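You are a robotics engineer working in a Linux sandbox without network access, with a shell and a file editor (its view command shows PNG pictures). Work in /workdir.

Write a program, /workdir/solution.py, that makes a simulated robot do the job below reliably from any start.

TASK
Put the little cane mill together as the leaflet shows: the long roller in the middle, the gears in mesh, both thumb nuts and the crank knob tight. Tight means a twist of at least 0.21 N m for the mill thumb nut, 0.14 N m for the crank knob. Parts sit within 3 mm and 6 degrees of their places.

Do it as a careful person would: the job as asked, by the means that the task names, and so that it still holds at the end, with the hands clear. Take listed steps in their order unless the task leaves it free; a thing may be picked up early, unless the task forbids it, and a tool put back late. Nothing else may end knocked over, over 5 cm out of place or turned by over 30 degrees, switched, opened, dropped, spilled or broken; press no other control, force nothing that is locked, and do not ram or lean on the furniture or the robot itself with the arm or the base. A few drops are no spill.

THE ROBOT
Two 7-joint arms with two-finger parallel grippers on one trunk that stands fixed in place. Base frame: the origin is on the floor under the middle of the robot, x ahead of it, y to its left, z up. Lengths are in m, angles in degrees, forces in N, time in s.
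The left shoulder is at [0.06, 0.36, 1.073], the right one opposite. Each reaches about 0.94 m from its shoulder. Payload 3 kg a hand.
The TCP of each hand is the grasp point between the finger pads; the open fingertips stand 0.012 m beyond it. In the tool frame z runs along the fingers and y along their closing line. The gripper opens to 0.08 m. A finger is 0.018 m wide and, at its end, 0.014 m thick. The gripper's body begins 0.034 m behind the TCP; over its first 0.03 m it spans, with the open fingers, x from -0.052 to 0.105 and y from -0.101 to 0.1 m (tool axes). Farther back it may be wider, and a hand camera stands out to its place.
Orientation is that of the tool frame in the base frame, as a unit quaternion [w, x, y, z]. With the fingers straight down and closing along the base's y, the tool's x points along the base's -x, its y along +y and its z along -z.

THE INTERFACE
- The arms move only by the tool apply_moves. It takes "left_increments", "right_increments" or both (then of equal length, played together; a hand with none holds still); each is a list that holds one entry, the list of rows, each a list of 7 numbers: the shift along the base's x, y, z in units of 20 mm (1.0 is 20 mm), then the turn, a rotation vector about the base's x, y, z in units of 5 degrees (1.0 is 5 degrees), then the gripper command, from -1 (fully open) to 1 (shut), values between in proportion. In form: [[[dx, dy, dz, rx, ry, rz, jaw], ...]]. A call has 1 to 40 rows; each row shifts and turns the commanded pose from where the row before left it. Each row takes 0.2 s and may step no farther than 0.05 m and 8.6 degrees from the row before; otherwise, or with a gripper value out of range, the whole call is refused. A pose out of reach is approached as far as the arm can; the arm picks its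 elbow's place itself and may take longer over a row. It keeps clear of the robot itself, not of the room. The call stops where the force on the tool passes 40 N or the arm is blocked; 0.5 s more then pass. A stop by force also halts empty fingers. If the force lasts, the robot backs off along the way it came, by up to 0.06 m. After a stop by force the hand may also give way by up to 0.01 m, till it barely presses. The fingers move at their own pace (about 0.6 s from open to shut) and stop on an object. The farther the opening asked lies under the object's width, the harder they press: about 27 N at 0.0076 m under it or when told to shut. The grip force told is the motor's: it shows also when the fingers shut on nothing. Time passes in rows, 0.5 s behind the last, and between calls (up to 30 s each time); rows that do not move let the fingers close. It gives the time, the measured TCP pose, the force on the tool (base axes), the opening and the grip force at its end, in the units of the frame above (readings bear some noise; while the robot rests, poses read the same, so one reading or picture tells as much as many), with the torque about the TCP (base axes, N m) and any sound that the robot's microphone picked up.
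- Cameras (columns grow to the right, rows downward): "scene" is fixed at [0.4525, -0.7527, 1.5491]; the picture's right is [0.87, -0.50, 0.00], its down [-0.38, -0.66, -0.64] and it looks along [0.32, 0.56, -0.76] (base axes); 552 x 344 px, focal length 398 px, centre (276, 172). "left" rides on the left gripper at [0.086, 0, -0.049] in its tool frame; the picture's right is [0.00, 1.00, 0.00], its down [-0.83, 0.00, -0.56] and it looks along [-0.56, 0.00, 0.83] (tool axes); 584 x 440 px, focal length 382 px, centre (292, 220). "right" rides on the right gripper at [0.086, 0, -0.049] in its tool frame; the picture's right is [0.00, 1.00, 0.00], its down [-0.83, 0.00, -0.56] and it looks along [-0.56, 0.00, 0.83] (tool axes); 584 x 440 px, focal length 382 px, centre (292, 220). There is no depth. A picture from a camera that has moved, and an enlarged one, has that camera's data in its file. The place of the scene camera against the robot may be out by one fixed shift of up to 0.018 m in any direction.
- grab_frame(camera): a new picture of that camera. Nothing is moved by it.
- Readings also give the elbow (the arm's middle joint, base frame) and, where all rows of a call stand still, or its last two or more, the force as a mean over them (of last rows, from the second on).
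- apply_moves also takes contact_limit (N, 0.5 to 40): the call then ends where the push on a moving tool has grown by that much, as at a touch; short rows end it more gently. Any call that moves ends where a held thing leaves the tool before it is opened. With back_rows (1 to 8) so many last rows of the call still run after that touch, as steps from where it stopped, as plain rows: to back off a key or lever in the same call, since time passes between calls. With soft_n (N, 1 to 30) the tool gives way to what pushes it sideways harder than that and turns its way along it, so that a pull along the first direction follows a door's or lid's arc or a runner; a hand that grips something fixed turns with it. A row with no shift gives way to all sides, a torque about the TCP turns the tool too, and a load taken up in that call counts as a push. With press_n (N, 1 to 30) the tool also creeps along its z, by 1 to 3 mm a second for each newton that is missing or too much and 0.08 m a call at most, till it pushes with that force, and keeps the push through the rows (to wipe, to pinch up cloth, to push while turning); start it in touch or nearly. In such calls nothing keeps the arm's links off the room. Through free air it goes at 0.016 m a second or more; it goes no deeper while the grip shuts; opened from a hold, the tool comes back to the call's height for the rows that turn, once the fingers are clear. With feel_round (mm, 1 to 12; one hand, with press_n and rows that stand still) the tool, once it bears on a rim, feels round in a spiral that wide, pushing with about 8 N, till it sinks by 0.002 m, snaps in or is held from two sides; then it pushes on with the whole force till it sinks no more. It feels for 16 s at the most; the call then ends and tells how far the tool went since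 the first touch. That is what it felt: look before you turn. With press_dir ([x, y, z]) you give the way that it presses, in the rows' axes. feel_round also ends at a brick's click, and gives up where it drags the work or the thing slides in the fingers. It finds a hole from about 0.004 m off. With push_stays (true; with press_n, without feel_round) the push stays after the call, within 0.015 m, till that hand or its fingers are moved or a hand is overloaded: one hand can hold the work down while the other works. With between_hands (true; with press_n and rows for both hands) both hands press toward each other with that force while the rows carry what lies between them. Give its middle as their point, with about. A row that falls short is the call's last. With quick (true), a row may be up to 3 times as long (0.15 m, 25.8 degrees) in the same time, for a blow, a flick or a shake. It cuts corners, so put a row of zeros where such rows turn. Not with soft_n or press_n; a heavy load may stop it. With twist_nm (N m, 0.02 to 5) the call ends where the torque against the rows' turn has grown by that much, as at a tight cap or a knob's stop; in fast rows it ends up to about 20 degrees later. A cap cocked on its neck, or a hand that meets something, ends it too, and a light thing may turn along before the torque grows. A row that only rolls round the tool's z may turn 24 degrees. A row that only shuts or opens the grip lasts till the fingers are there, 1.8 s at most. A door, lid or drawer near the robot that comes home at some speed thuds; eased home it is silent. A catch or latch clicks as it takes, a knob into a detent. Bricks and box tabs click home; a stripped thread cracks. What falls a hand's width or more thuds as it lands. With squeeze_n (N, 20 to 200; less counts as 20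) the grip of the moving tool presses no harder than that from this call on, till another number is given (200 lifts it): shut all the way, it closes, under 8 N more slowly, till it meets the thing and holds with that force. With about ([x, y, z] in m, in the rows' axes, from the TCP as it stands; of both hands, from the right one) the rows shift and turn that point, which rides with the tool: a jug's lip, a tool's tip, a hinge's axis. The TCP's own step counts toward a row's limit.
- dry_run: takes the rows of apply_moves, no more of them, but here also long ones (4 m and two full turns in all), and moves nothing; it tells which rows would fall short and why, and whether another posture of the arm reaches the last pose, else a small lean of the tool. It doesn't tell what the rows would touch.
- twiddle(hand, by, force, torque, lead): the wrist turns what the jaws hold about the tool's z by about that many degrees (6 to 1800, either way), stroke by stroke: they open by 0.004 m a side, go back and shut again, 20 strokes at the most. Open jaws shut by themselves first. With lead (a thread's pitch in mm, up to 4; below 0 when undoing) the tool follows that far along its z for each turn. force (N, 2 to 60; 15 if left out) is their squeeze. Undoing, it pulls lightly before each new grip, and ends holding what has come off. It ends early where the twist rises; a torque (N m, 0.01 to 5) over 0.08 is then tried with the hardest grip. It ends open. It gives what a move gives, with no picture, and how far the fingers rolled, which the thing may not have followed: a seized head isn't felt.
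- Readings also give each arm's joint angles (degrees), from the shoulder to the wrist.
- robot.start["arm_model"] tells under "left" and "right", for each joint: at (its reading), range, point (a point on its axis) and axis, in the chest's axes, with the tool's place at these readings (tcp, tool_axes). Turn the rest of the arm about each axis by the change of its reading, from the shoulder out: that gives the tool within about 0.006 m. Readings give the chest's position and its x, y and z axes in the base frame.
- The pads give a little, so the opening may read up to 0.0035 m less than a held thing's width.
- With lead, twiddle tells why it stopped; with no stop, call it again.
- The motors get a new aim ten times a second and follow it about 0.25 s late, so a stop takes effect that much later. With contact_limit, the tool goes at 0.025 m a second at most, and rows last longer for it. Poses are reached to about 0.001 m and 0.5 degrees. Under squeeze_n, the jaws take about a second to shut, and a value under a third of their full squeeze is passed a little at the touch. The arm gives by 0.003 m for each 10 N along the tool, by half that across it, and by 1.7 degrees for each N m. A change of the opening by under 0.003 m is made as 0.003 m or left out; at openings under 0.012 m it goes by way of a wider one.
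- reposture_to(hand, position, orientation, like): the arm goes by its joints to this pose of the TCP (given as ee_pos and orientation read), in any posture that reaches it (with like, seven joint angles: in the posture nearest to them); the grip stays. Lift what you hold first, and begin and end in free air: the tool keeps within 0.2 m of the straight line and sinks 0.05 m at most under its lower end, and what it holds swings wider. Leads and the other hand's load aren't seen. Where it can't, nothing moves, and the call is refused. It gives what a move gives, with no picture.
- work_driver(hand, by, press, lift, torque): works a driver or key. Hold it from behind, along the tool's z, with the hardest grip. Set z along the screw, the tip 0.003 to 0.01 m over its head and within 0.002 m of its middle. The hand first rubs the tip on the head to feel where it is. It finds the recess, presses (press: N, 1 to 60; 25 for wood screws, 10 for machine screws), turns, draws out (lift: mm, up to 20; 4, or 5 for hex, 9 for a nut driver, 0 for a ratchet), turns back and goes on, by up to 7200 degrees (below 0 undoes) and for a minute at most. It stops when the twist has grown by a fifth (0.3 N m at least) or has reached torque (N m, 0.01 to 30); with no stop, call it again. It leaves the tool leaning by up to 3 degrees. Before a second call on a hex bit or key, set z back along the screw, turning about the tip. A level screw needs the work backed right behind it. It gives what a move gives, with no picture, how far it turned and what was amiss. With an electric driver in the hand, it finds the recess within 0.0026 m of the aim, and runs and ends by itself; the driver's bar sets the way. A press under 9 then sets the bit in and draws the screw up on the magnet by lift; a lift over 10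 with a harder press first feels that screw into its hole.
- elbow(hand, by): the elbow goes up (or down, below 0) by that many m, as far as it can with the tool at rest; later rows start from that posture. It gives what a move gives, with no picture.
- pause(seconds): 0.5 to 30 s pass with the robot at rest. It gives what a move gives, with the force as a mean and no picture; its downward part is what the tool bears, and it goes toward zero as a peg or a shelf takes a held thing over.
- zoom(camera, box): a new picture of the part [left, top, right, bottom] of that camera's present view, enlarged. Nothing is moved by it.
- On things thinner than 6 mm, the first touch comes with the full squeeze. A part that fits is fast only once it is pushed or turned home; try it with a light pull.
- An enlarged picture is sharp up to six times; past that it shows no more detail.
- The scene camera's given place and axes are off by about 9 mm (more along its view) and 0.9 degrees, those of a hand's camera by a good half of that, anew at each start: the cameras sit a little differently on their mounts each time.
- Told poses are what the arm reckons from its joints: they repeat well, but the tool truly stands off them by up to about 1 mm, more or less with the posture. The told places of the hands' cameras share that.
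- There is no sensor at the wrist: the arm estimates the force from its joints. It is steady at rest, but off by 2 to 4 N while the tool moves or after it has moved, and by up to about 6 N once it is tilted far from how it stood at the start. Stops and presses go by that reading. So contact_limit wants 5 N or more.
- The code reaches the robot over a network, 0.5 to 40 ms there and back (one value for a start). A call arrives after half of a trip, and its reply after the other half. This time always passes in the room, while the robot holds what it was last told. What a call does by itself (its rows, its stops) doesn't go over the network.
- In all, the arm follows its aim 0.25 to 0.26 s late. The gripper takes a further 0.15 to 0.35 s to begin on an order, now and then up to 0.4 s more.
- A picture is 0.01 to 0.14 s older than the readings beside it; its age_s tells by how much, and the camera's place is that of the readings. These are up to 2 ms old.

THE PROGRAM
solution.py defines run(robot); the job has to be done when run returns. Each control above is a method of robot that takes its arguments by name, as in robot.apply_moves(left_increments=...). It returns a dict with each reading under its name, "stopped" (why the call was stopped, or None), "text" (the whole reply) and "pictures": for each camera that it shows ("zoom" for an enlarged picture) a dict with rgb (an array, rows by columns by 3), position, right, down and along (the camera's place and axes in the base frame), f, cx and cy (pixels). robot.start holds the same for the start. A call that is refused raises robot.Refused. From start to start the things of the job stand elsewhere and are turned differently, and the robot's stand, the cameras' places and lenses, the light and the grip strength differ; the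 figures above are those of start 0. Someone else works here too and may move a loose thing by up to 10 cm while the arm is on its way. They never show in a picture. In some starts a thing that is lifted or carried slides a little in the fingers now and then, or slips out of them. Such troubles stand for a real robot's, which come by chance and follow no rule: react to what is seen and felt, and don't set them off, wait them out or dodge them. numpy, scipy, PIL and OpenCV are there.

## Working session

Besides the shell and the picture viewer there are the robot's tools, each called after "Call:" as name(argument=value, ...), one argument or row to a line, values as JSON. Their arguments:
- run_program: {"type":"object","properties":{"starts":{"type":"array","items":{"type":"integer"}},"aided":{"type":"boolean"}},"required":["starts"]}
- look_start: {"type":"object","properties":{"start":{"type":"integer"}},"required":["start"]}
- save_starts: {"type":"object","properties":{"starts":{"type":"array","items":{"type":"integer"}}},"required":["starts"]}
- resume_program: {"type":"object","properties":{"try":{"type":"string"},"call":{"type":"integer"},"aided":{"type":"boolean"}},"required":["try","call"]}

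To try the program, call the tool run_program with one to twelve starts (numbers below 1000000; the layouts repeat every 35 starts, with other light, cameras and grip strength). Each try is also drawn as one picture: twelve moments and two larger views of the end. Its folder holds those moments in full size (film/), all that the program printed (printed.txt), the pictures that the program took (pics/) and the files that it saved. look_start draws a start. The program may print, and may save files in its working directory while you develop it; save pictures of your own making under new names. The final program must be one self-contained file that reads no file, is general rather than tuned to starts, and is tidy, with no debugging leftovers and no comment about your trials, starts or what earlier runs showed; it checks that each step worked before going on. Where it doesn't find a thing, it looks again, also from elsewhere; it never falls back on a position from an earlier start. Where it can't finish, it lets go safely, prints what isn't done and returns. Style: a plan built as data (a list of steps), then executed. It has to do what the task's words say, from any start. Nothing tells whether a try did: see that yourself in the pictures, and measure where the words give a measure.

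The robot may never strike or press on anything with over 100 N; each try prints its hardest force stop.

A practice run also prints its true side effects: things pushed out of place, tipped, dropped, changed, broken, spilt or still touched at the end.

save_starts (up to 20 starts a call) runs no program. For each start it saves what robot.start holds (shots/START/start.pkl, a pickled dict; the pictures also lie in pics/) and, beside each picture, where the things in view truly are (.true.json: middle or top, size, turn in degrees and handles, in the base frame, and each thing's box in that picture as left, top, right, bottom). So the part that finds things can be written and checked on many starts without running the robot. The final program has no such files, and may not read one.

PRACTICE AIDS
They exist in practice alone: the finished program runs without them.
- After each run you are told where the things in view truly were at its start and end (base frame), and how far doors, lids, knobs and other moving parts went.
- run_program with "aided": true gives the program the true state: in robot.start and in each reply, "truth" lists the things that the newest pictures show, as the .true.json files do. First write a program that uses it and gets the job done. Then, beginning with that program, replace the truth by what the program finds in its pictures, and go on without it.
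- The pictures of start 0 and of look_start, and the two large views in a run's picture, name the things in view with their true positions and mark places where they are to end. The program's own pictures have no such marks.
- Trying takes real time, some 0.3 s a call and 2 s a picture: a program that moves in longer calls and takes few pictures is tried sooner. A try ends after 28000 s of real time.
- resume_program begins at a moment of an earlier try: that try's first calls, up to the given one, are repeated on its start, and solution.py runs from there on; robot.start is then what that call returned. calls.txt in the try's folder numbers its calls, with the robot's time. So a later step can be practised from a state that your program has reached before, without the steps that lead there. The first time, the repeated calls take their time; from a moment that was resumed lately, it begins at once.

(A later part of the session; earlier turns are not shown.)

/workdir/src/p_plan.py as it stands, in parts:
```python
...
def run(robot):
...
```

Call:
run_program(
  starts=[2,11,4,9,24,16,18,19,20,21],
)

```text
start 2: the program ran to its end; ended at 2485 s after 1321 calls; force stops 0; side effects: none; picture: runs/042_start2/film.png
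truly, at the start (base frame, m): cane mill base middle [0.799, -0.103, 0.799], turned -172.0 degrees; mill bush middle [0.778, 0.279, 0.743], turned -91.0 degrees; mill bush middle [0.718, 0.279, 0.743], turned -91.0 degrees; short mill roller middle [0.858, 0.278, 0.797], turned -91.0 degrees; mill gear middle [0.648, 0.28, 0.741], turned -91.0 degrees; mill bush middle [0.775, 0.164, 0.743], turned 145.0 degrees; mill bush middle [0.722, 0.168, 0.743], turned -36.0 degrees; long mill roller middle [0.856, 0.108, 0.81], turned -91.0 degrees; mill gear middle [0.647, 0.195, 0.741], turned -91.0 degrees; mill bush middle [0.791, 0.115, 0.743], turned -101.0 degrees; mill bush middle [0.716, 0.109, 0.743], turned -91.0 degrees; short mill roller middle [0.857, 0.193, 0.797], turned -91.0 degrees; mill gear middle [0.646, 0.11, 0.741], turned -91.0 degrees; mill spacer middle [0.89, -0.395, 0.78], turned -73.0 degrees; mill spacer middle [0.907, -0.452, 0.78], turned -73.0 degrees; mill top plate middle [0.755, -0.389, 0.747], turned -73.0 degrees
truly, at the end (base frame, m): cane mill base middle [0.677, -0.038, 0.799], turned 167.0 degrees; mill bush middle [0.676, -0.047, 0.849], turned -127.0 degrees; short mill roller middle [0.634, -0.036, 0.813], turned 100.0 degrees; mill gear middle [0.634, -0.036, 0.865], turned 105.0 degrees; mill bush middle [0.634, -0.037, 0.849], turned 160.0 degrees; long mill roller middle [0.676, -0.047, 0.827], turned -65.0 degrees; mill gear middle [0.716, -0.057, 0.865], turned 107.0 degrees; short mill roller middle [0.716, -0.057, 0.814], turned 103.0 degrees; mill gear middle [0.676, -0.047, 0.865], turned 27.0 degrees; mill spacer middle [0.773, -0.069, 0.794], turned -58.0 degrees; mill spacer middle [0.577, -0.024, 0.794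], turned -28.0 degrees; mill top plate middle [0.676, -0.047, 0.845], turned -13.0 degrees; mill crank middle [0.657, -0.015, 0.904], turned 120.0 degrees; mill thumb nut middle [0.773, -0.069, 0.857], turned -84.0 degrees; mill thumb nut middle [0.578, -0.024, 0.857], turned -71.0 degrees; crank knob middle [0.676, -0.046, 0.895], turned -92.0 degrees

start 11: the program ran to its end; ended at 2476 s after 1292 calls; force stops 0; side effects: none; picture: runs/042_start11/film.png
truly, at the start (base frame, m): cane mill base middle [0.777, -0.022, 0.799], turned 26.0 degrees; mill bush middle [0.763, 0.34, 0.743], turned -87.0 degrees; mill bush middle [0.703, 0.337, 0.743], turned -87.0 degrees; short mill roller middle [0.843, 0.345, 0.797], turned -87.0 degrees; mill gear middle [0.633, 0.333, 0.741], turned -87.0 degrees; mill bush middle [0.762, 0.218, 0.743], turned -106.0 degrees; mill bush middle [0.795, 0.265, 0.743], turned -3.0 degrees; long mill roller middle [0.852, 0.175, 0.81], turned -87.0 degrees; mill gear middle [0.638, 0.248, 0.741], turned -87.0 degrees; mill bush middle [0.773, 0.17, 0.743], turned -87.0 degrees; mill bush middle [0.713, 0.167, 0.743], turned -87.0 degrees; short mill roller middle [0.848, 0.26, 0.797], turned -87.0 degrees; mill gear middle [0.643, 0.163, 0.741], turned -87.0 degrees; mill spacer middle [0.873, -0.373, 0.78], turned -94.0 degrees; mill spacer middle [0.868, -0.433, 0.78], turned -94.0 degrees; mill top plate middle [0.749, -0.318, 0.747], turned -94.0 degrees
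truly, at the end (base frame, m): cane mill base middle [0.674, -0.056, 0.799], turned -4.0 degrees; short mill roller middle [0.718, -0.052, 0.813], turned 123.0 degrees; mill gear middle [0.633, -0.043, 0.865], turned -174.0 degrees; long mill roller middle [0.675, -0.048, 0.827], turned -69.0 degrees; mill gear middle [0.718, -0.052, 0.865], turned 129.0 degrees; mill bush middle [0.633, -0.043, 0.849], turned -77.0 degrees; mill bush middle [0.717, -0.052, 0.759], turned -66.0 degrees; short mill roller middle [0.634, -0.043, 0.814], turned 91.0 degrees; mill gear middle [0.675, -0.048, 0.865], turned 22.0 degrees; mill spacer middle [0.575, -0.041, 0.794], turned -78.0 degrees; mill spacer middle [0.774, -0.055, 0.794], turned -65.0 degrees; mill top plate middle [0.676, -0.047, 0.845], turned -5.0 degrees; mill crank middle [0.659, -0.015, 0.904], turned 116.0 degrees; mill thumb nut middle [0.775, -0.056, 0.857], turned -120.0 degrees; mill thumb nut middle [0.575, -0.04, 0.857], turned -105.0 degrees; crank knob middle [0.675, -0.048, 0.895], turned -156.0 degrees

start 4: the program ran to its end; ended at 3237 s after 1818 calls; force stops 0; side effects: none; picture: runs/042_start4/film.png
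truly, at the start (base frame, m): cane mill base middle [0.8, -0.034, 0.799], turned 152.0 degrees; mill bush middle [0.769, 0.336, 0.743], turned -88.0 degrees; mill bush middle [0.709, 0.334, 0.743], turned -88.0 degrees; short mill roller middle [0.849, 0.339, 0.797], turned -88.0 degrees; mill gear middle [0.639, 0.332, 0.741], turned -88.0 degrees; mill bush middle [0.768, 0.23, 0.743], turned 49.0 degrees; mill bush middle [0.718, 0.287, 0.743], turned -178.0 degrees; long mill roller middle [0.855, 0.169, 0.81], turned -88.0 degrees; mill gear middle [0.642, 0.247, 0.741], turned -88.0 degrees; mill bush middle [0.775, 0.166, 0.743], turned -88.0 degrees; mill bush middle [0.715, 0.164, 0.743], turned -88.0 degrees; short mill roller middle [0.852, 0.254, 0.797], turned -88.0 degrees; mill gear middle [0.645, 0.162, 0.741], turned -88.0 degrees; mill spacer middle [0.859, -0.362, 0.78], turned -92.0 degrees; mill spacer middle [0.856, -0.422, 0.78], turned -92.0 degrees; mill top plate middle [0.734, -0.312, 0.747], turned -92.0 degrees
truly, at the end (base frame, m): cane mill base middle [0.672, -0.025, 0.799], turned 179.0 degrees; mill bush middle [0.671, -0.033, 0.849], turned -119.0 degrees; short mill roller middle [0.629, -0.032, 0.813], turned 99.0 degrees; mill gear middle [0.714, -0.035, 0.865], turned -76.0 degrees; mill bush middle [0.629, -0.032, 0.849], turned 19.0 degrees; mill bush middle [0.714, -0.035, 0.849], turned -160.0 degrees; long mill roller middle [0.671, -0.034, 0.827], turned -68.0 degrees; mill gear middle [0.671, -0.034, 0.865], turned 25.0 degrees; short mill roller middle [0.713, -0.035, 0.813], turned 101.0 degrees; mill gear middle [0.629, -0.032, 0.865], turned -166.0 degrees; mill spacer middle [0.772, -0.035, 0.794], turned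 -55.0 degrees; mill top plate middle [0.671, -0.033, 0.845], turned 179.0 degrees; mill crank middle [0.654, -0.001, 0.904], turned 117.0 degrees; mill thumb nut middle [0.772, -0.035, 0.857], turned -95.0 degrees; crank knob middle [0.671, -0.033, 0.895], turned -134.0 degrees; mill gear tray middle [0.749, -0.313, 0.743], turned -92.0 degrees

start 9: the program ran to its end; ended at 2335 s after 1157 calls; force stops 0; side effects: none; picture: runs/042_start9/film.png
truly, at the start (base frame, m): cane mill base middle [0.764, -0.065, 0.799], turned -170.0 degrees; mill bush middle [0.753, 0.288, 0.743], turned -80.0 degrees; mill bush middle [0.694, 0.277, 0.743], turned -80.0 degrees; short mill roller middle [0.832, 0.301, 0.797], turned -80.0 degrees; mill gear middle [0.625, 0.265, 0.741], turned -80.0 degrees; mill bush middle [0.753, 0.236, 0.743], turned 54.0 degrees; mill bush middle [0.792, 0.179, 0.743], turned -34.0 degrees; long mill roller middle [0.861, 0.134, 0.81], turned -80.0 degrees; mill gear middle [0.64, 0.182, 0.741], turned -80.0 degrees; mill bush middle [0.798, 0.122, 0.743], turned -83.0 degrees; mill bush middle [0.723, 0.11, 0.743], turned -80.0 degrees; short mill roller middle [0.847, 0.217, 0.797], turned -80.0 degrees; mill gear middle [0.654, 0.098, 0.741], turned -80.0 degrees; mill spacer middle [0.857, -0.446, 0.78], turned -94.0 degrees; mill spacer middle [0.853, -0.506, 0.78], turned -94.0 degrees; mill top plate middle [0.734, -0.392, 0.747], turned -94.0 degrees
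truly, at the end (base frame, m): cane mill base middle [0.679, -0.042, 0.799], turned 170.0 degrees; mill bush middle [0.678, -0.051, 0.849], turned -100.0 degrees; short mill roller middle [0.719, -0.059, 0.813], turned 109.0 degrees; mill gear middle [0.719, -0.059, 0.865], turned 114.0 degrees; mill bush middle [0.637, -0.042, 0.849], turned 101.0 degrees; long mill roller middle [0.678, -0.051, 0.827], turned -68.0 degrees; mill gear middle [0.678, -0.051, 0.865], turned 24.0 degrees; short mill roller middle [0.637, -0.042, 0.814], turned 109.0 degrees; mill gear middle [0.637, -0.042, 0.865], turned -156.0 degrees; mill spacer middle [0.776, -0.069, 0.794], turned -76.0 degrees; mill spacer middle [0.579, -0.033, 0.794], turned -39.0 degrees; mill top plate middle [0.678, -0.051, 0.845], turned 170.0 degrees; mill crank middle [0.661, -0.018, 0.904], turned 117.0 degrees; mill thumb nut middle [0.579, -0.033, 0.857], turned -102.0 degrees; mill thumb nut middle [0.776, -0.068, 0.857], turned -84.0 degrees; crank knob middle [0.678, -0.05, 0.895], turned -130.0 degrees

start 24: the program ran to its end; ended at 621 s after 441 calls; force stops 0; side effects: none; picture: runs/042_start24/film.png
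truly, at the start (base frame, m): cane mill base middle [0.75, -0.086, 0.799], turned -90.0 degrees; mill bush middle [0.769, 0.286, 0.743], turned -87.0 degrees; mill bush middle [0.709, 0.283, 0.743], turned -87.0 degrees; short mill roller middle [0.849, 0.289, 0.797], turned -87.0 degrees; mill gear middle [0.639, 0.279, 0.741], turned -87.0 degrees; mill bush middle [0.774, 0.227, 0.743], turned -71.0 degrees; mill bush middle [0.719, 0.156, 0.743], turned 2.0 degrees; long mill roller middle [0.857, 0.12, 0.81], turned -87.0 degrees; mill gear middle [0.643, 0.194, 0.741], turned -87.0 degrees; mill bush middle [0.774, 0.126, 0.743], turned 37.0 degrees; mill bush middle [0.717, 0.113, 0.743], turned -87.0 degrees; short mill roller middle [0.853, 0.204, 0.797], turned -87.0 degrees; mill gear middle [0.647, 0.109, 0.741], turned -87.0 degrees; mill spacer middle [0.867, -0.415, 0.78], turned -90.0 degrees; mill spacer middle [0.867, -0.475, 0.78], turned -90.0 degrees; mill top plate middle [0.74, -0.37, 0.747], turned -90.0 degrees
truly, at the end (base frame, m): cane mill base middle [0.677, -0.088, 0.799], turned -129.0 degrees; mill bush middle [0.769, 0.286, 0.743], turned -87.0 degrees; mill bush middle [0.684, -0.093, 0.759], turned -52.0 degrees; short mill roller middle [0.658, -0.125, 0.813], turned -145.0 degrees; mill gear middle [0.639, 0.279, 0.741], turned -87.0 degrees; mill bush middle [0.719, 0.156, 0.743], turned 2.0 degrees; long mill roller middle [0.685, -0.093, 0.826], turned -128.0 degrees; mill gear middle [0.643, 0.194, 0.741], turned -87.0 degrees; mill bush middle [0.717, 0.113, 0.743], turned -87.0 degrees; short mill roller middle [0.71, -0.06, 0.813], turned -114.0 degrees; mill gear middle [0.647, 0.109, 0.741], turned -87.0 degrees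; mill spacer middle [0.867, -0.415, 0.78], turned -90.0 degrees; mill spacer middle [0.867, -0.475, 0.78], turned -90.0 degrees; mill top plate middle [0.74, -0.37, 0.747], turned -90.0 degrees; mill crank middle [0.808, -0.397, 0.764], turned -103.0 degrees; mill thumb nut middle [0.655, -0.285, 0.741], turned -90.0 degrees

start 16: the program ran to its end; ended at 127 s after 110 calls; force stops 0; side effects: none; picture: runs/042_start16/film.png
truly, at the start (base frame, m): cane mill base middle [0.742, -0.001, 0.799], turned -176.0 degrees; mill bush middle [0.785, 0.386, 0.743], turned -93.0 degrees; mill bush middle [0.725, 0.389, 0.743], turned -93.0 degrees; short mill roller middle [0.865, 0.382, 0.797], turned -93.0 degrees; mill gear middle [0.655, 0.392, 0.741], turned -93.0 degrees; mill bush middle [0.781, 0.301, 0.743], turned -93.0 degrees; mill bush middle [0.726, 0.278, 0.743], turned 107.0 degrees; long mill roller middle [0.857, 0.212, 0.81], turned -93.0 degrees; mill gear middle [0.651, 0.307, 0.741], turned -93.0 degrees; mill bush middle [0.765, 0.213, 0.743], turned 46.0 degrees; mill bush middle [0.717, 0.219, 0.743], turned -93.0 degrees; short mill roller middle [0.861, 0.297, 0.797], turned -93.0 degrees; mill gear middle [0.647, 0.222, 0.741], turned -93.0 degrees; mill spacer middle [0.879, -0.309, 0.78], turned -76.0 degrees; mill spacer middle [0.893, -0.367, 0.78], turned -76.0 degrees; mill top plate middle [0.745, -0.295, 0.747], turned -76.0 degrees
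truly, at the end (base frame, m): cane mill base middle [0.742, -0.001, 0.799], turned -176.0 degrees; mill bush middle [0.785, 0.386, 0.743], turned -93.0 degrees; mill bush middle [0.725, 0.389, 0.743], turned -93.0 degrees; short mill roller middle [0.865, 0.382, 0.797], turned -93.0 degrees; mill gear middle [0.655, 0.392, 0.741], turned -93.0 degrees; mill bush middle [0.781, 0.301, 0.743], turned -93.0 degrees; mill bush middle [0.726, 0.278, 0.743], turned 107.0 degrees; long mill roller middle [0.857, 0.212, 0.81], turned -93.0 degrees; mill gear middle [0.651, 0.307, 0.741], turned -93.0 degrees; mill bush middle [0.765, 0.213, 0.743], turned 46.0 degrees; mill bush middle [0.717, 0.219, 0.743], turned -93.0 degrees; short mill roller middle [0.861, 0.297, 0.797], turned -93.0 degrees; mill gear middle [0.647, 0.222, 0.741], turned -93.0 degrees; mill spacer middle [0.879, -0.309, 0.78], turned -76.0 degrees; mill spacer middle [0.893, -0.367, 0.78], turned -76.0 degrees; mill top plate middle [0.745, -0.295, 0.747], turned -76.0 degrees

start 18: the program ran to its end; ended at 2073 s after 1132 calls; force stops 0; side effects: none; picture: runs/042_start18/film.png
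truly, at the start (base frame, m): cane mill base middle [0.837, -0.03, 0.799], turned 98.0 degrees; mill bush middle [0.78, 0.335, 0.743], turned -90.0 degrees; mill bush middle [0.72, 0.335, 0.743], turned -90.0 degrees; short mill roller middle [0.86, 0.335, 0.797], turned -90.0 degrees; mill gear middle [0.65, 0.335, 0.741], turned -90.0 degrees; mill bush middle [0.77, 0.286, 0.743], turned -18.0 degrees; mill bush middle [0.707, 0.284, 0.743], turned 173.0 degrees; long mill roller middle [0.86, 0.165, 0.81], turned -90.0 degrees; mill gear middle [0.65, 0.25, 0.741], turned -90.0 degrees; mill bush middle [0.796, 0.16, 0.743], turned -10.0 degrees; mill bush middle [0.72, 0.165, 0.743], turned -90.0 degrees; short mill roller middle [0.86, 0.25, 0.797], turned -90.0 degrees; mill gear middle [0.65, 0.165, 0.741], turned -90.0 degrees; mill spacer middle [0.861, -0.361, 0.78], turned -85.0 degrees; mill spacer middle [0.866, -0.421, 0.78], turned -85.0 degrees; mill top plate middle [0.731, -0.326, 0.747], turned -85.0 degrees
truly, at the end (base frame, m): cane mill base middle [0.687, -0.004, 0.799], turned 160.0 degrees; mill bush middle [0.645, 0.003, 0.849], turned -91.0 degrees; short mill roller middle [0.725, -0.027, 0.813], turned 178.0 degrees; mill gear middle [0.645, 0.004, 0.865], turned -180.0 degrees; mill bush middle [0.684, -0.012, 0.849], turned -45.0 degrees; long mill roller middle [0.684, -0.013, 0.827], turned -154.0 degrees; mill gear middle [0.684, -0.012, 0.865], turned -62.0 degrees; short mill roller middle [0.646, 0.003, 0.814], turned 176.0 degrees; mill gear middle [0.725, -0.027, 0.865], turned -177.0 degrees; mill spacer middle [0.778, -0.045, 0.794], turned -67.0 degrees; mill spacer middle [0.59, 0.022, 0.794], turned -36.0 degrees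; mill top plate middle [0.685, -0.012, 0.845], turned -20.0 degrees; mill crank middle [0.665, 0.019, 0.904], turned 121.0 degrees; mill thumb nut middle [0.59, 0.021, 0.857], turned -85.0 degrees; mill thumb nut middle [0.779, -0.046, 0.857], turned -92.0 degrees; crank knob middle [0.684, -0.012, 0.895], turned 148.0 degrees

start 19: the program ran to its end; ended at 2470 s after 1313 calls; force stops 0; side effects: none; picture: runs/042_start19/film.png
truly, at the start (base frame, m): cane mill base middle [0.824, -0.087, 0.799], turned 72.0 degrees; mill bush middle [0.78, 0.285, 0.743], turned -90.0 degrees; mill bush middle [0.72, 0.285, 0.743], turned -90.0 degrees; short mill roller middle [0.86, 0.285, 0.797], turned -90.0 degrees; mill gear middle [0.65, 0.285, 0.741], turned -90.0 degrees; mill bush middle [0.771, 0.181, 0.743], turned 95.0 degrees; mill bush middle [0.72, 0.2, 0.743], turned -90.0 degrees; long mill roller middle [0.86, 0.115, 0.81], turned -90.0 degrees; mill gear middle [0.65, 0.2, 0.741], turned -90.0 degrees; mill bush middle [0.78, 0.115, 0.743], turned -90.0 degrees; mill bush middle [0.72, 0.115, 0.743], turned -90.0 degrees; short mill roller middle [0.86, 0.2, 0.797], turned -90.0 degrees; mill gear middle [0.65, 0.115, 0.741], turned -90.0 degrees; mill spacer middle [0.864, -0.433, 0.78], turned -92.0 degrees; mill spacer middle [0.862, -0.493, 0.78], turned -92.0 degrees; mill top plate middle [0.739, -0.383, 0.747], turned -92.0 degrees
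truly, at the end (base frame, m): cane mill base middle [0.669, -0.065, 0.799], turned -6.0 degrees; short mill roller middle [0.711, -0.063, 0.814], turned 118.0 degrees; mill gear middle [0.669, -0.058, 0.865], turned 24.0 degrees; mill bush middle [0.669, -0.058, 0.849], turned -95.0 degrees; long mill roller middle [0.669, -0.058, 0.827], turned -68.0 degrees; mill gear middle [0.627, -0.051, 0.865], turned -150.0 degrees; mill bush middle [0.627, -0.052, 0.849], turned -80.0 degrees; short mill roller middle [0.627, -0.051, 0.813], turned 115.0 degrees; mill gear middle [0.711, -0.063, 0.865], turned 123.0 degrees; mill spacer middle [0.769, -0.068, 0.794], turned -68.0 degrees; mill top plate middle [0.67, -0.057, 0.845], turned -6.0 degrees; mill crank middle [0.653, -0.025, 0.904], turned 117.0 degrees; mill thumb nut middle [0.57, -0.046, 0.857], turned -82.0 degrees; mill thumb nut middle [0.769, -0.068, 0.857], turned -96.0 degrees; crank knob middle [0.669, -0.057, 0.895], turned -102.0 degrees; mill gear tray middle [0.755, -0.383, 0.743], turned -92.0 degrees

start 20: the program ran to its end; ended at 558 s after 395 calls; force stops 0; side effects: none; picture: runs/042_start20/film.png
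truly, at the start (base frame, m): cane mill base middle [0.776, -0.028, 0.799], turned -163.0 degrees; mill bush middle [0.78, 0.341, 0.743], turned -93.0 degrees; mill bush middle [0.72, 0.344, 0.743], turned -93.0 degrees; short mill roller middle [0.859, 0.336, 0.797], turned -93.0 degrees; mill gear middle [0.65, 0.348, 0.741], turned -93.0 degrees; mill bush middle [0.783, 0.265, 0.743], turned 51.0 degrees; mill bush middle [0.72, 0.302, 0.743], turned 164.0 degrees; long mill roller middle [0.849, 0.166, 0.81], turned -93.0 degrees; mill gear middle [0.645, 0.264, 0.741], turned -93.0 degrees; mill bush middle [0.786, 0.188, 0.743], turned -156.0 degrees; mill bush middle [0.71, 0.175, 0.743], turned -93.0 degrees; short mill roller middle [0.854, 0.251, 0.797], turned -93.0 degrees; mill gear middle [0.64, 0.179, 0.741], turned -93.0 degrees; mill spacer middle [0.851, -0.395, 0.78], turned -95.0 degrees; mill spacer middle [0.846, -0.454, 0.78], turned -95.0 degrees; mill top plate middle [0.728, -0.339, 0.747], turned -95.0 degrees
truly, at the end (base frame, m): cane mill base middle [0.669, -0.037, 0.799], turned 176.0 degrees; mill bush middle [0.72, 0.344, 0.743], turned -93.0 degrees; mill bush middle [0.783, 0.265, 0.743], turned 51.0 degrees; mill bush middle [0.72, 0.302, 0.743], turned 164.0 degrees; long mill roller middle [0.821, 0.025, 0.75], turned -152.0 degrees; mill gear middle [0.64, 0.179, 0.741], turned -93.0 degrees; mill spacer middle [0.851, -0.395, 0.78], turned -95.0 degrees; mill spacer middle [0.846, -0.454, 0.78], turned -95.0 degrees; mill top plate middle [0.728, -0.339, 0.747], turned -95.0 degrees; mill crank middle [0.8, -0.281, 0.766], turned -95.0 degrees; mill thumb nut middle [0.65, -0.247, 0.741], turned -95.0 degrees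; mill thumb nut middle [0.643, -0.332, 0.741], turned -95.0 degrees; crank knob middle [0.636, -0.417, 0.742], turned -95.0 degrees; mill gear tray middle [0.743, -0.34, 0.743], turned -95.0 degrees

start 21: the program ran to its end; ended at 2526 s after 1470 calls; force stops 0; side effects: none; picture: runs/042_start21/film.png
truly, at the start (base frame, m): cane mill base middle [0.806, 0.077, 0.799], turned -165.0 degrees; mill bush middle [0.768, 0.444, 0.743], turned -87.0 degrees; mill bush middle [0.708, 0.441, 0.743], turned -87.0 degrees; short mill roller middle [0.848, 0.448, 0.797], turned -87.0 degrees; mill gear middle [0.638, 0.438, 0.741], turned -87.0 degrees; mill bush middle [0.787, 0.39, 0.743], turned 113.0 degrees; mill bush middle [0.706, 0.381, 0.743], turned 172.0 degrees; long mill roller middle [0.855, 0.278, 0.81], turned -87.0 degrees; mill gear middle [0.642, 0.353, 0.741], turned -87.0 degrees; mill bush middle [0.776, 0.274, 0.743], turned -87.0 degrees; mill bush middle [0.716, 0.271, 0.743], turned -87.0 degrees; short mill roller middle [0.852, 0.363, 0.797], turned -87.0 degrees; mill gear middle [0.646, 0.268, 0.741], turned -87.0 degrees; mill spacer middle [0.849, -0.286, 0.78], turned -95.0 degrees; mill spacer middle [0.844, -0.346, 0.78], turned -95.0 degrees; mill top plate middle [0.727, -0.23, 0.747], turned -95.0 degrees
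truly, at the end (base frame, m): cane mill base middle [0.683, 0.071, 0.799], turned 138.0 degrees; mill bush middle [0.647, 0.093, 0.849], turned -114.0 degrees; short mill roller middle [0.647, 0.093, 0.813], turned -116.0 degrees; mill gear middle [0.638, 0.438, 0.741], turned -15.0 degrees; mill bush middle [0.71, 0.036, 0.849], turned 63.0 degrees; long mill roller middle [0.678, 0.064, 0.826], turned -41.0 degrees; mill gear middle [0.642, 0.353, 0.741], turned -15.0 degrees; mill bush middle [0.678, 0.065, 0.849], turned -115.0 degrees; short mill roller middle [0.71, 0.036, 0.813], turned -118.0 degrees; mill gear middle [0.645, 0.269, 0.741], turned 45.0 degrees; mill spacer middle [0.603, 0.132, 0.794], turned -86.0 degrees; mill spacer middle [0.752, -0.001, 0.794], turned -110.0 degrees; mill top plate middle [0.678, 0.064, 0.845], turned -42.0 degrees; mill crank middle [0.799, -0.173, 0.766], turned -95.0 degrees; mill thumb nut middle [0.603, 0.132, 0.857], turned -89.0 degrees; mill thumb nut middle [0.752, -0.002, 0.857], turned -103.0 degrees
```

```bash
cd /workdir
for s in 2 11 4 9 18 19 24 16 20 21; do echo "== $s"; grep -E "TROUBLE|FAILED|END|found|Error" runs/042_start$s/log.txt | cut -c1-130 | head -24; done
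```

```text
== 2
 245  329.6 TROUBLE draw the base within reach: the base could not be drawn within reach
 346  503.5    found crank [858.5 -326.6 744.2 y170.5 l70.2] real 571
 484  745.9 TROUBLE fit the short roller at -42 mm, 22 mm up: the short roller does not go in
 514  806.1    found short roller [858.2 278.2 735.8 y-16.4 l0.0] real 807
1138 2022.0    found crank [674.1 -413.0 734.1 y93.3 l5.6] real 1729
1313 2471.6 END real 2260
== 11
 197  311.4    found crank [800.7 -227.0 742.8 y-78.1 l62.2] real 441
 633 1145.5 TROUBLE tighten the thumb nut at -100 mm: the thumb nut does not run down its thread
 963 1830.0 TROUBLE fit the crank at +0 mm, 142 mm up: the crank is no longer where it was
 982 1873.8    found crank [795.4 -230.3 750.6 y-78.0 l89.1] real 1614
1009 1923.9    found crank [671.0 -226.8 743.2 y-59.8 l88.0] real 1658
1040 1984.5    found crank [641.8 162.7 735.1 y90.1 l5.4] real 1703
1284 2461.8 END real 2267
== 4
 210  346.1    found crank [815.4 -304.9 733.8 y-101.4 l5.6] real 469
 752 1185.7 TROUBLE tighten the thumb nut at -100 mm: the thumb nut does not get tight
 983 1742.6 TROUBLE fit the gear at -42 mm, 128 mm up: the gear does not go into mesh
1008 1790.7    found gear [641.3 246.0 733.3 y14.7 l0.0] real 1630
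1043 1833.4 TROUBLE fit the gear at -42 mm, 128 mm up: the gear does not go into mesh
1069 1881.9    found gear [643.8 160.3 733.4 y15.0 l0.0] real 1709
1162 1992.4 TROUBLE fit the gear at +42 mm, 128 mm up: the gear does not go into mesh
1189 2042.8    found gear [641.5 246.0 733.4 y44.7 l0.0] real 1841
1222 2086.0 TROUBLE fit the gear at +42 mm, 128 mm up: the gear does not go into mesh
1249 2136.3    found gear [644.9 161.1 733.3 y15.2 l0.0] real 1920
1285 2181.1 TROUBLE fit the gear at +42 mm, 128 mm up: the gear does not go into mesh
1312 2231.3    found gear [645.5 161.7 733.1 y15.0 l0.0] real 1997
1347 2275.1 TROUBLE fit the gear at +42 mm, 128 mm up: the gear does not go into mesh
1374 2324.8    found gear [645.4 161.0 733.5 y45.2 l0.0] real 2063
1433 2414.8    found crank [650.2 -223.9 734.6 y-104.8 l5.4] real 2133
1463 2468.4    found crank [650.9 -224.7 734.5 y-103.6 l5.3] real 2178
1489 2518.7    found crank [650.1 -225.4 734.7 y-102.4 l5.2] real 2222
1517 2569.2    found crank [650.6 -223.7 734.9 y-102.7 l5.4] real 2263
1548 2620.9    found crank [650.1 -223.8 734.5 y-103.9 l5.3] real 2303
1566 2645.3 TROUBLE fit the crank at +0 mm, 142 mm up: no crank is to be had
1583 2683.2    found crank [650.0 -223.3 734.7 y-103.8 l5.5] real 2348
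1613 2736.6    found crank [649.0 -224.6 735.9 y-89.3 l6.5] real 2388
1810 3223.1 END real 2839
== 9
 218  324.0    found crank [809.6 -321.5 740.2 y-102.6 l9.1] real 465
 428  592.2 TROUBLE fit the spacer at +100 mm, 18 mm up: the spacer slipped out of the fingers
 445  627.5    found spacer [852.9 -506.6 734.7 y13.4 l0.0] real 669
 974 1828.2    found crank [655.7 -300.5 735.1 y-60.1 l5.8] real 1658
1149 2320.2 END real 2256
== 18
 682 1043.7 TROUBLE tighten the thumb nut at -100 mm: the thumb nut does not get tight
1124 2060.2 END real 1868
== 19
 201  287.0 TROUBLE fit the bush at -42 mm, 20 mm up: the bush does not sit well in the fingers
 228  337.9    found bush [728.5 201.2 733.3 y-6.7 l0.0] real 403
 844 1628.8 TROUBLE fit the gear at -42 mm, 128 mm up: the gear does not go into mesh
 871 1677.1    found gear [649.2 201.3 733.2 y15.5 l0.0] real 1471
 906 1720.5 TROUBLE fit the gear at -42 mm, 128 mm up: the gear does not go into mesh
 931 1770.0    found gear [650.2 201.6 733.9 y15.4 l0.0] real 1548
 942 1785.7 TROUBLE fit the gear at -42 mm, 128 mm up: the gear is no longer where it was
 963 1823.3    found gear [704.0 279.0 733.8 y-1.1 l0.0] real 1594
 997 1868.4 TROUBLE fit the gear at -42 mm, 128 mm up: the gear does not go into mesh
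1023 1915.3    found gear [650.0 201.2 733.4 y15.0 l0.0] real 1674
1305 2457.1 END real 2280
== 24
 205  284.2    found spacer [694.7 -14.6 747.6 y169.7 l90.3] real 466
 217  324.2    found crank [817.0 -359.2 733.7 y-102.6 l5.1] real 526
 386  548.8 TROUBLE fit the spacer at -100 mm, 18 mm up: the spacer lies where no hand can set it right
 396  564.8 TROUBLE fit the spacer at -100 mm, 18 mm up: the spacer lies where no hand can set it right
 404  575.0 TROUBLE fit the spacer at -100 mm, 18 mm up: the spacer lies where no hand can set it right
 412  584.2 TROUBLE fit the spacer at -100 mm, 18 mm up: the spacer lies where no hand can set it right
 420  593.2 TROUBLE fit the spacer at -100 mm, 18 mm up: the spacer lies where no hand can set it right
 428  602.5 TROUBLE fit the spacer at -100 mm, 18 mm up: the spacer lies where no hand can set it right
 436  611.4 TROUBLE fit the spacer at -100 mm, 18 mm up: the spacer lies where no hand can set it right
 436  611.4 FAILED
 436  611.4 END real 730
== 16
  65   51.3 TROUBLE look over the right tray: too few parts on the right tray
  73   64.0 TROUBLE look over the right tray: too few parts on the right tray
  80   74.4 TROUBLE look over the right tray: too few parts on the right tray
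  88   85.7 TROUBLE look over the right tray: too few parts on the right tray
  92   94.1 TROUBLE look over the right tray: too few parts on the right tray
  98  103.6 TROUBLE look over the right tray: too few parts on the right tray
 105  113.9 TROUBLE look over the right tray: too few parts on the right tray
 105  113.9 FAILED
 105  113.9 END real 251
== 20
 329  448.4 TROUBLE fit the long roller at +0 mm, 22 mm up: the long roller slipped out of the fingers
 349  496.9    found long roller [786.7 89.8 750.5 y28.8 l90.2] real 502
 349  496.9 TROUBLE fit the long roller at +0 mm, 22 mm up: the long roller lies where no hand can set it right
 358  511.6 TROUBLE fit the long roller at +0 mm, 22 mm up: the long roller lies where no hand can set it right
 366  520.9 TROUBLE fit the long roller at +0 mm, 22 mm up: the long roller lies where no hand can set it right
 374  530.2 TROUBLE fit the long roller at +0 mm, 22 mm up: the long roller lies where no hand can set it right
 382  539.1 TROUBLE fit the long roller at +0 mm, 22 mm up: the long roller lies where no hand can set it right
 390  548.0 TROUBLE fit the long roller at +0 mm, 22 mm up: the long roller lies where no hand can set it right
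 390  548.0 FAILED
 390  548.0 END real 546
== 21
 229  349.2 TROUBLE fit the bush at +0 mm, 20 mm up: the bush slipped out of the fingers
 249  391.9    found bush [786.9 390.4 734.3 y3.3 l4.1] real 426
 497  743.1    found top plate [726.4 -228.6 742.6 y85.3 l0.0] real 673
 531  797.2    found top plate [726.4 -229.5 742.5 y85.0 l0.0] real 719
 564  849.4    found top plate [726.0 -229.1 742.1 y85.4 l0.0] real 758
 596  902.4    found top plate [726.8 -230.2 741.9 y85.2 l0.0] real 800
 630  954.9    found top plate [726.1 -229.4 741.9 y85.2 l0.0] real 839
 648  979.4 TROUBLE fit the top plate at +0 mm, 110 mm up: no top plate is to be had
 669 1019.6    found top plate [726.9 -230.2 741.7 y85.2 l0.0] real 892
 703 1071.6    found top plate [727.5 -229.2 741.7 y85.3 l0.0] real 933
 737 1123.7    found top plate [726.5 -229.7 741.7 y84.9 l0.0] real 972
 770 1176.3    found top plate [727.1 -229.5 742.0 y85.6 l0.0] real 1014
1125 1987.8 TROUBLE fit the gear at -42 mm, 128 mm up: the gear does not go into mesh
1151 2036.7    found gear [646.3 268.7 734.6 y14.4 l0.0] real 1673
1184 2078.5 TROUBLE fit the gear at -42 mm, 128 mm up: the gear does not go into mesh
1211 2130.2    found gear [647.0 269.0 734.1 y45.0 l0.0] real 1747
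1244 2172.9 TROUBLE fit the gear at -42 mm, 128 mm up: the gear does not go into mesh
1270 2220.4    found gear [646.9 268.3 734.0 y14.5 l0.0] real 1824
1305 2265.5 TROUBLE fit the gear at -42 mm, 128 mm up: the gear does not go into mesh
1330 2314.0    found gear [642.5 353.1 734.0 y75.1 l0.0] real 1899
1365 2359.2 TROUBLE fit the gear at -42 mm, 128 mm up: the gear does not go into mesh
1392 2406.7    found gear [638.4 437.7 734.3 y75.2 l0.0] real 1968
1423 2447.7 TROUBLE fit the gear at -42 mm, 128 mm up: the gear does not go into mesh
1450 2496.2    found gear [645.5 268.6 734.7 y45.2 l0.0] real 2036
```

```bash
cd /workdir; awk '/STEP 20/{f=1} f' runs/042_start21/log.txt | head -48 | cut -c1-170; echo; awk '/STEP 22/{f=1} f' runs/042_start4/log.txt | head -24 | cut -c1-170
```

```text
1091 1938.3 STEP 20 fit the gear at -42 mm, 128 mm up real 1595
1095 1952.3    fit refit base 0.67 d [-1.6  0.8  0.1] [-0.5 -0.1 -0.1] [678.7 65.4 731.3 y138.0 l0.5]
1096 1952.3    turned short roller 0.95 [710.7 35.7 752.6 y-26.8 l0.0] was [709.1 36.1 753.2 y-27.3 l0.0]
1101 1958.2    fit take gear 0.82 d [-0.2 -0.1 -0.5] [ 0. -0.  0.] [646.1 268.3 734.1 y-27.6 l0.0]
1101 1958.2    fit settle_freely gear 0.82 d [-0.  -0.   0.1] [ 0.1 -0.   0. ] [646.1 268.3 734.0 y-27.6 l0.1]
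1101 1958.2    fit settle_freely gear 0.82 d [ 0. -0.  0.] [ 0. -0.  0.] [646.1 268.3 734.0 y-27.6 l0.1]
1106 1964.1    grip w 46.8 F 26 [645.7 267.4 749.9 y-12 t0]
1111 1970.3    fit gauge gear 0.80 d [ 0.4 -0.9  0.6] [ 0.5 -0.4  0. ] [711.1 35.0 887.4 y-26.9 l0.5]
1111 1970.3    fit gauge gear 0.80 d [ 0.4 -0.9  0.6] [ 0.5 -0.4  0. ] [711.1 35.0 887.4 y-26.9 l0.5]
1111 1970.3    in hand [-0.5  0.1  1.3] w 46.8
1115 1975.0    lower short 13.8 dxy [-0.7 -0. ] dF [-1.1  0.1  2.7] [709.5 35.7 888.3 y-11 t1]
1117 1977.4    lower short 14.1 dxy [-0.2 -0.5] dF [0.  0.1 2.2] [710.0 35.2 888.6 y-11 t1]
1119 1979.8    lower short 15.1 dxy [ 0.9 -1.2] dF [ 1.2  0.1 -0.9] [711.1 34.5 889.6 y-10 t1]
1121 1982.3    lower short 14.9 dxy [ 1.2 -0.7] dF [-0.9  0.8 -0.2] [711.4 35.0 889.4 y-13 t1]
1123 1985.0    lower short 14.9 dxy [ 0.9 -0.9] dF [ 0.6  0.4 -1. ] [711.1 34.8 889.4 y-8 t1]
1125 1987.8    lower short 14.6 dxy [ 0.9 -0.4] dF [ 0.9 -0.8  0.2] [711.1 35.3 889.1 y-15 t1]
1125 1987.8 TROUBLE fit the gear at -42 mm, 128 mm up: the gear does not go into mesh
1128 1991.8    set down left from [711.9 35.3 949.3 y-15 t1] to [645.9 268.4 735.3 y-15.4 l3.0] [646.1 268.2 750.5 y0 t3] 0.0
1132 1999.6    lower short 0.1 dxy [0.1 0. ] dF [ 0.5 -1.   2.2] [646.2 268.2 750.6 y-0 t3]
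1145 2023.6    ranked 1 3 -> [('[646.3 268.6 734.7 y14.4 l0.1]', '1.00 184'), ('[646.3 268.6 734.7 y14.4 l0.1]', '1.00 184'), ('[646.3 268.6 734.7 y44.4 l0.1]', '0.82 183
1146 2023.6    ranked 1 2 -> [('[820.0 369.1 768.2 y53.8 l91.6]', '0.54 28'), ('[816.4 369.7 770.8 y64.7 l93.8]', '0.52 29')]
1147 2023.6    ranked 1 2 -> []
1151 2036.7    ranked 2 3 -> [('[646.3 268.7 734.6 y14.4 l0.2]', '1.00 183'), ('[646.3 268.7 734.6 y14.4 l0.2]', '1.00 183'), ('[646.3 268.7 734.6 y44.4 l0.2]', '0.82 183
1151 2036.7    found gear [646.3 268.7 734.6 y14.4 l0.0] real 1673
1156 2044.6    fit refit base 0.66 d [-1.9  0.3 -0.1] [-0.6 -0.1 -0.2] [679.4 65.6 730.4 y137.9 l0.6]
1157 2044.6    turned short roller 0.98 [711.2 35.0 751.6 y-26.3 l0.0] was [711.2 35.7 752.4 y-26.8 l0.0]
1162 2050.5    fit take gear 1.00 d [ 0.2 -0.2 -0.3] [ 0. -0. -0.] [646.2 268.5 734.3 y-75.6 l0.0]
1166 2055.5    grip w 46.8 F 26 [646.1 268.4 750.3 y-0 t0]
1171 2061.7    fit gauge gear 0.99 d [-0.2  0.   0.1] [-0.1 -0.2  0. ] [710.1 35.0 886.2 y-116.4 l0.3]
1171 2061.7    fit gauge gear 0.99 d [-0.2  0.   0.1] [-0.1 -0.2  0. ] [710.1 35.0 886.2 y-116.4 l0.3]
1171 2061.7    in hand [0.1 0.1 1.9] w 46.8
1174 2065.7    lower short 13.5 dxy [ 0.1 -0.1] dF [-2.1  1.2  3.9] [711.3 34.7 887.8 y-41 t1]
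1176 2068.1    lower short 15.0 dxy [ 1.  -0.6] dF [-0.5  1.3  0. ] [712.2 34.2 889.3 y-41 t1]
1178 2070.5    lower short 14.8 dxy [ 0.6 -0.6] dF [-0.6 -0.7 -0.7] [711.8 34.2 889.1 y-39 t0]
1180 2073.1    lower short 15.2 dxy [ 0.6 -1.3] dF [ 0.8 -1.  -0.8] [711.8 33.5 889.5 y-43 t0]
1182 2075.7    lower short 15.3 dxy [ 1.1 -1. ] dF [-0.1  0.3 -0.5] [712.3 33.8 889.6 y-37 t1]
1184 2078.5    lower short 15.1 dxy [ 0.8 -1.3] dF [-0.4 -0.7  0.6] [712.0 33.5 889.4 y-45 t0]
1184 2078.5 TROUBLE fit the gear at -42 mm, 128 mm up: the gear does not go into mesh
1187 2082.4    set down left from [713.4 33.6 949.7 y-45 t0] to [646.6 268.5 735.6 y-45.2 l3.5] [645.9 268.0 751.4 y30 t3] 0.0
1191 2091.1    lower short -1.1 dxy [0.5 0.6] dF [ 0.2 -0.7  2.3] [646.4 268.6 750.3 y30 t3]
1205 2116.7    ranked 1 3 -> [('[646.9 268.8 734.6 y45.0 l0.1]', '1.00 183'), ('[646.9 268.8 734.6 y45.0 l0.1]', '1.00 183'), ('[646.9 268.8 734.6 y15.0 l0.1]', '0.82 184
1206 2116.7    ranked 1 2 -> [('[555.5 161.7 883.7 y102.4 l95.1]', '0.52 23')]
1207 2116.7    ranked 1 2 -> [('[678.9 118.8 759.7 y104.2 l92.2]', '0.67 28'), ('[679.6 120.0 764.9 y87.3 l81.5]', '0.64 24')]
1211 2130.2    ranked 2 3 -> [('[647.0 269.0 734.1 y45.0 l0.1]', '1.00 184'), ('[647.0 269.0 734.1 y45.0 l0.1]', '1.00 184'), ('[647.0 269.0 734.1 y15.0 l0.1]', '0.82 183
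1211 2130.2    found gear [647.0 269.0 734.1 y45.0 l0.0] real 1747
1216 2137.7    fit refit base 0.67 d [-2.   0.9 -0.1] [-0.  -0.  -0.5] [678.4 64.4 730.3 y137.8 l0.0]
1217 2137.7    turned short roller 1.00 [710.3 34.7 751.5 y-26.7 l0.0] was [710.9 34.9 752.3 y-26.5 l0.0]
1222 2144.2    fit take gear 1.00 d [-0.  -0.6  0.3] [ 0.  -0.  -0.1] [646.6 268.6 734.3 y-45.0 l0.0]

1130 1953.7 STEP 22 fit the gear at +42 mm, 128 mm up real 1758
1135 1957.8    fit refit base 0.67 d [ 2.5 -1.2 -1.9] [-0.1  0.3  0. ] [671.5 -34.4 729.4 y-1.1 l0.3]
1136 1957.8    fit sight_closely gear 0.91 d [-0.7  0.2  0.6] [-0. -0. -0.] [672.5 -33.5 857.8 y-91.4 l0.0]
1137 1957.8    turned short roller 0.98 [714.7 -34.4 750.9 y-47.4 l0.0] was [714.2 -35.0 751.2 y-46.0 l0.0]
1140 1963.2    fit take gear 0.81 d [0.5 0.4 0.5] [-0. -0.  0.] [639.0 331.0 734.0 y-27.8 l0.0]
1140 1963.2    fit settle_freely gear 0.81 d [ 0.  0. -0.] [-0.   0.1 -0. ] [639.0 331.0 734.0 y-27.8 l0.1]
1140 1963.2    fit settle_freely gear 0.81 d [ 0. -0. -0.] [ 0. -0. -0.] [639.0 331.0 734.0 y-27.8 l0.1]
1145 1969.3    grip w 46.7 F 34 [638.9 331.8 750.7 y18 t0]
1148 1974.7    fit gauge gear 0.81 d [-0.   0.7 -0.1] [0.2 0.  0.1] [714.7 -33.9 885.1 y-47.0 l0.3]
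1148 1974.7    fit gauge gear 0.81 d [-0.   0.7 -0.1] [0.2 0.  0.1] [714.7 -33.9 885.1 y-47.0 l0.3]
1148 1974.7    in hand [ 0.1 -0.2  2.8] w 46.7
1152 1979.4    lower short 15.1 dxy [ 0.1 -0.4] dF [-1.   1.2  3.6] [714.9 -34.6 889.1 y-2 t1]
1154 1981.8    lower short 15.5 dxy [ 0.7 -0.7] dF [ 4.4 -1.6  1. ] [715.5 -34.9 889.5 y-1 t0]
1156 1984.2    lower short 15.4 dxy [1.2 0.2] dF [ 1.9  0.  -1.8] [716.0 -34.0 889.4 y1 t1]
1158 1986.8    lower short 16.2 dxy [2.5 1. ] dF [ 2.5 -0.5 -0.3] [717.3 -33.2 890.2 y-2 t1]
1160 1989.5    lower short 15.0 dxy [ 0.7 -0.9] dF [ 4.5 -0.9 -0.4] [715.5 -35.1 889.0 y3 t0]
1162 1992.4    lower short 15.6 dxy [2. 0.] dF [ 1.9 -1.  -1.8] [716.8 -34.2 889.6 y-5 t1]
1162 1992.4 TROUBLE fit the gear at +42 mm, 128 mm up: the gear does not go into mesh
1165 1996.1    set down left from [717.0 -34.1 948.7 y-5 t1] to [641.3 246.1 735.1 y-75.3 l2.6] [642.1 245.7 751.9 y-30 t3] 0.0
1169 2003.6    lower short 0.5 dxy [ 0.9 -0.1] dF [-0.4 -2.   2.1] [643.0 245.6 752.4 y-30 t3]
1183 2029.4    ranked 1 4 -> [('[641.4 246.1 733.5 y44.8 l0.1]', '1.00 184'), ('[641.4 246.1 733.5 y44.8 l0.1]', '1.00 184'), ('[641.4 246.1 733.5 y44.8 l0.1]', '1.00 184
1184 2029.4    ranked 1 2 -> [('[820.8 345.1 760.7 y161.2 l97.4]', '0.59 27')]
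1185 2029.4    ranked 1 2 -> [('[819.8 156.4 766.9 y86.5 l87.9]', '0.50 24')]
1189 2042.8    ranked 2 3 -> [('[641.5 246.0 733.4 y44.7 l0.2]', '1.00 184'), ('[641.5 246.0 733.4 y44.7 l0.2]', '1.00 184'), ('[641.5 246.0 733.4 y44.7 l0.2]', '1.00 184
```

```bash
cd /workdir; for s in 2 11 9 18 19 4; do echo "== $s"; awk '/STEP 20/{f=1} /STEP 23/{f=0} f' runs/042_start$s/log.txt | grep -E "STEP|lower short|turned|fit take|feel|check|TROUBLE|set down" | awk '/STEP/{printf "\n%s ",$9;next} /set down/{skip=1;next} /lower/{if(skip){skip=0;next}; printf "%s ",$5;next} /turned/{printf "(r%s) ",$6;next} /take/{printf "(t%s) ",$6;next} /feel/{printf "F ";next} /check/{printf "ok%s ",$6;next} /TROUBLE/{printf "X\n    "}'; echo; done
```

```text
== 2

-42 (r0.98) (t1.00) 12.4 -0.1 ok1.00 
+0 (r0.98) (t1.00) 13.1 -1.0 ok1.00 
+42 (r0.98) (t1.00) 13.5 0.2 ok0.97 
== 11

-42 (r0.98) (t1.00) 12.2 -0.0 ok1.00 
+0 (r0.98) (t1.00) 12.5 -1.4 ok1.00 
+42 (r1.00) (t1.00) 12.6 -1.2 ok1.00 
== 9

-42 (r0.98) (t1.00) 13.2 1.4 ok0.99 
+0 (r0.96) (t1.00) 14.2 0.4 ok0.99 
+42 (r0.98) (t1.00) 13.4 0.2 ok0.99 
== 18

-42 (r0.98) (t1.00) 12.5 0.4 ok1.00 
+0 (r0.97) (t1.00) 13.2 -0.1 ok0.99 
+42 (r0.98) (t1.00) 12.9 0.6 ok1.00 
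== 19

-42 (r0.98) (t1.00) 13.6 13.7 15.3 14.6 12.7 13.6 X
    (r0.98) (t1.00) 13.4 13.4 15.9 14.0 14.4 14.6 X
    (r0.97) (t0.11) X
    (r0.99) (t0.82) 15.1 15.1 15.2 15.5 15.2 15.7 X
    (r0.98) (t1.00) 13.9 14.6 0.4 ok1.00 
+0 (r0.92) (t1.00) 12.5 -1.3 ok0.99 
+42 (r0.98) (t1.00) 13.4 0.2 ok0.97 
== 4

-42 (r0.98) (t0.81) 14.9 14.7 14.7 14.6 14.6 14.4 X
    (r0.98) (t0.80) 14.9 14.9 15.0 14.8 14.9 14.7 X
    (r0.98) (t1.00) 13.3 -0.4 ok0.99 
+0 (r0.98) (t1.00) 12.7 -1.6 ok1.00 
+42 (r0.98) (t0.81) 15.1 15.5 15.4 16.2 15.0 15.6 X
    (r0.98) (t1.00) 12.5 13.1 14.2 14.6 14.6 14.3 X
    (r0.99) (t1.00) 13.6 14.6 15.5 14.9 15.5 15.5 X
    (r0.98) (t1.00) 12.8 12.9 14.8 14.5 14.9 14.9 X
    (r0.98) (t1.00) 14.2 0.5 ok0.97 
```

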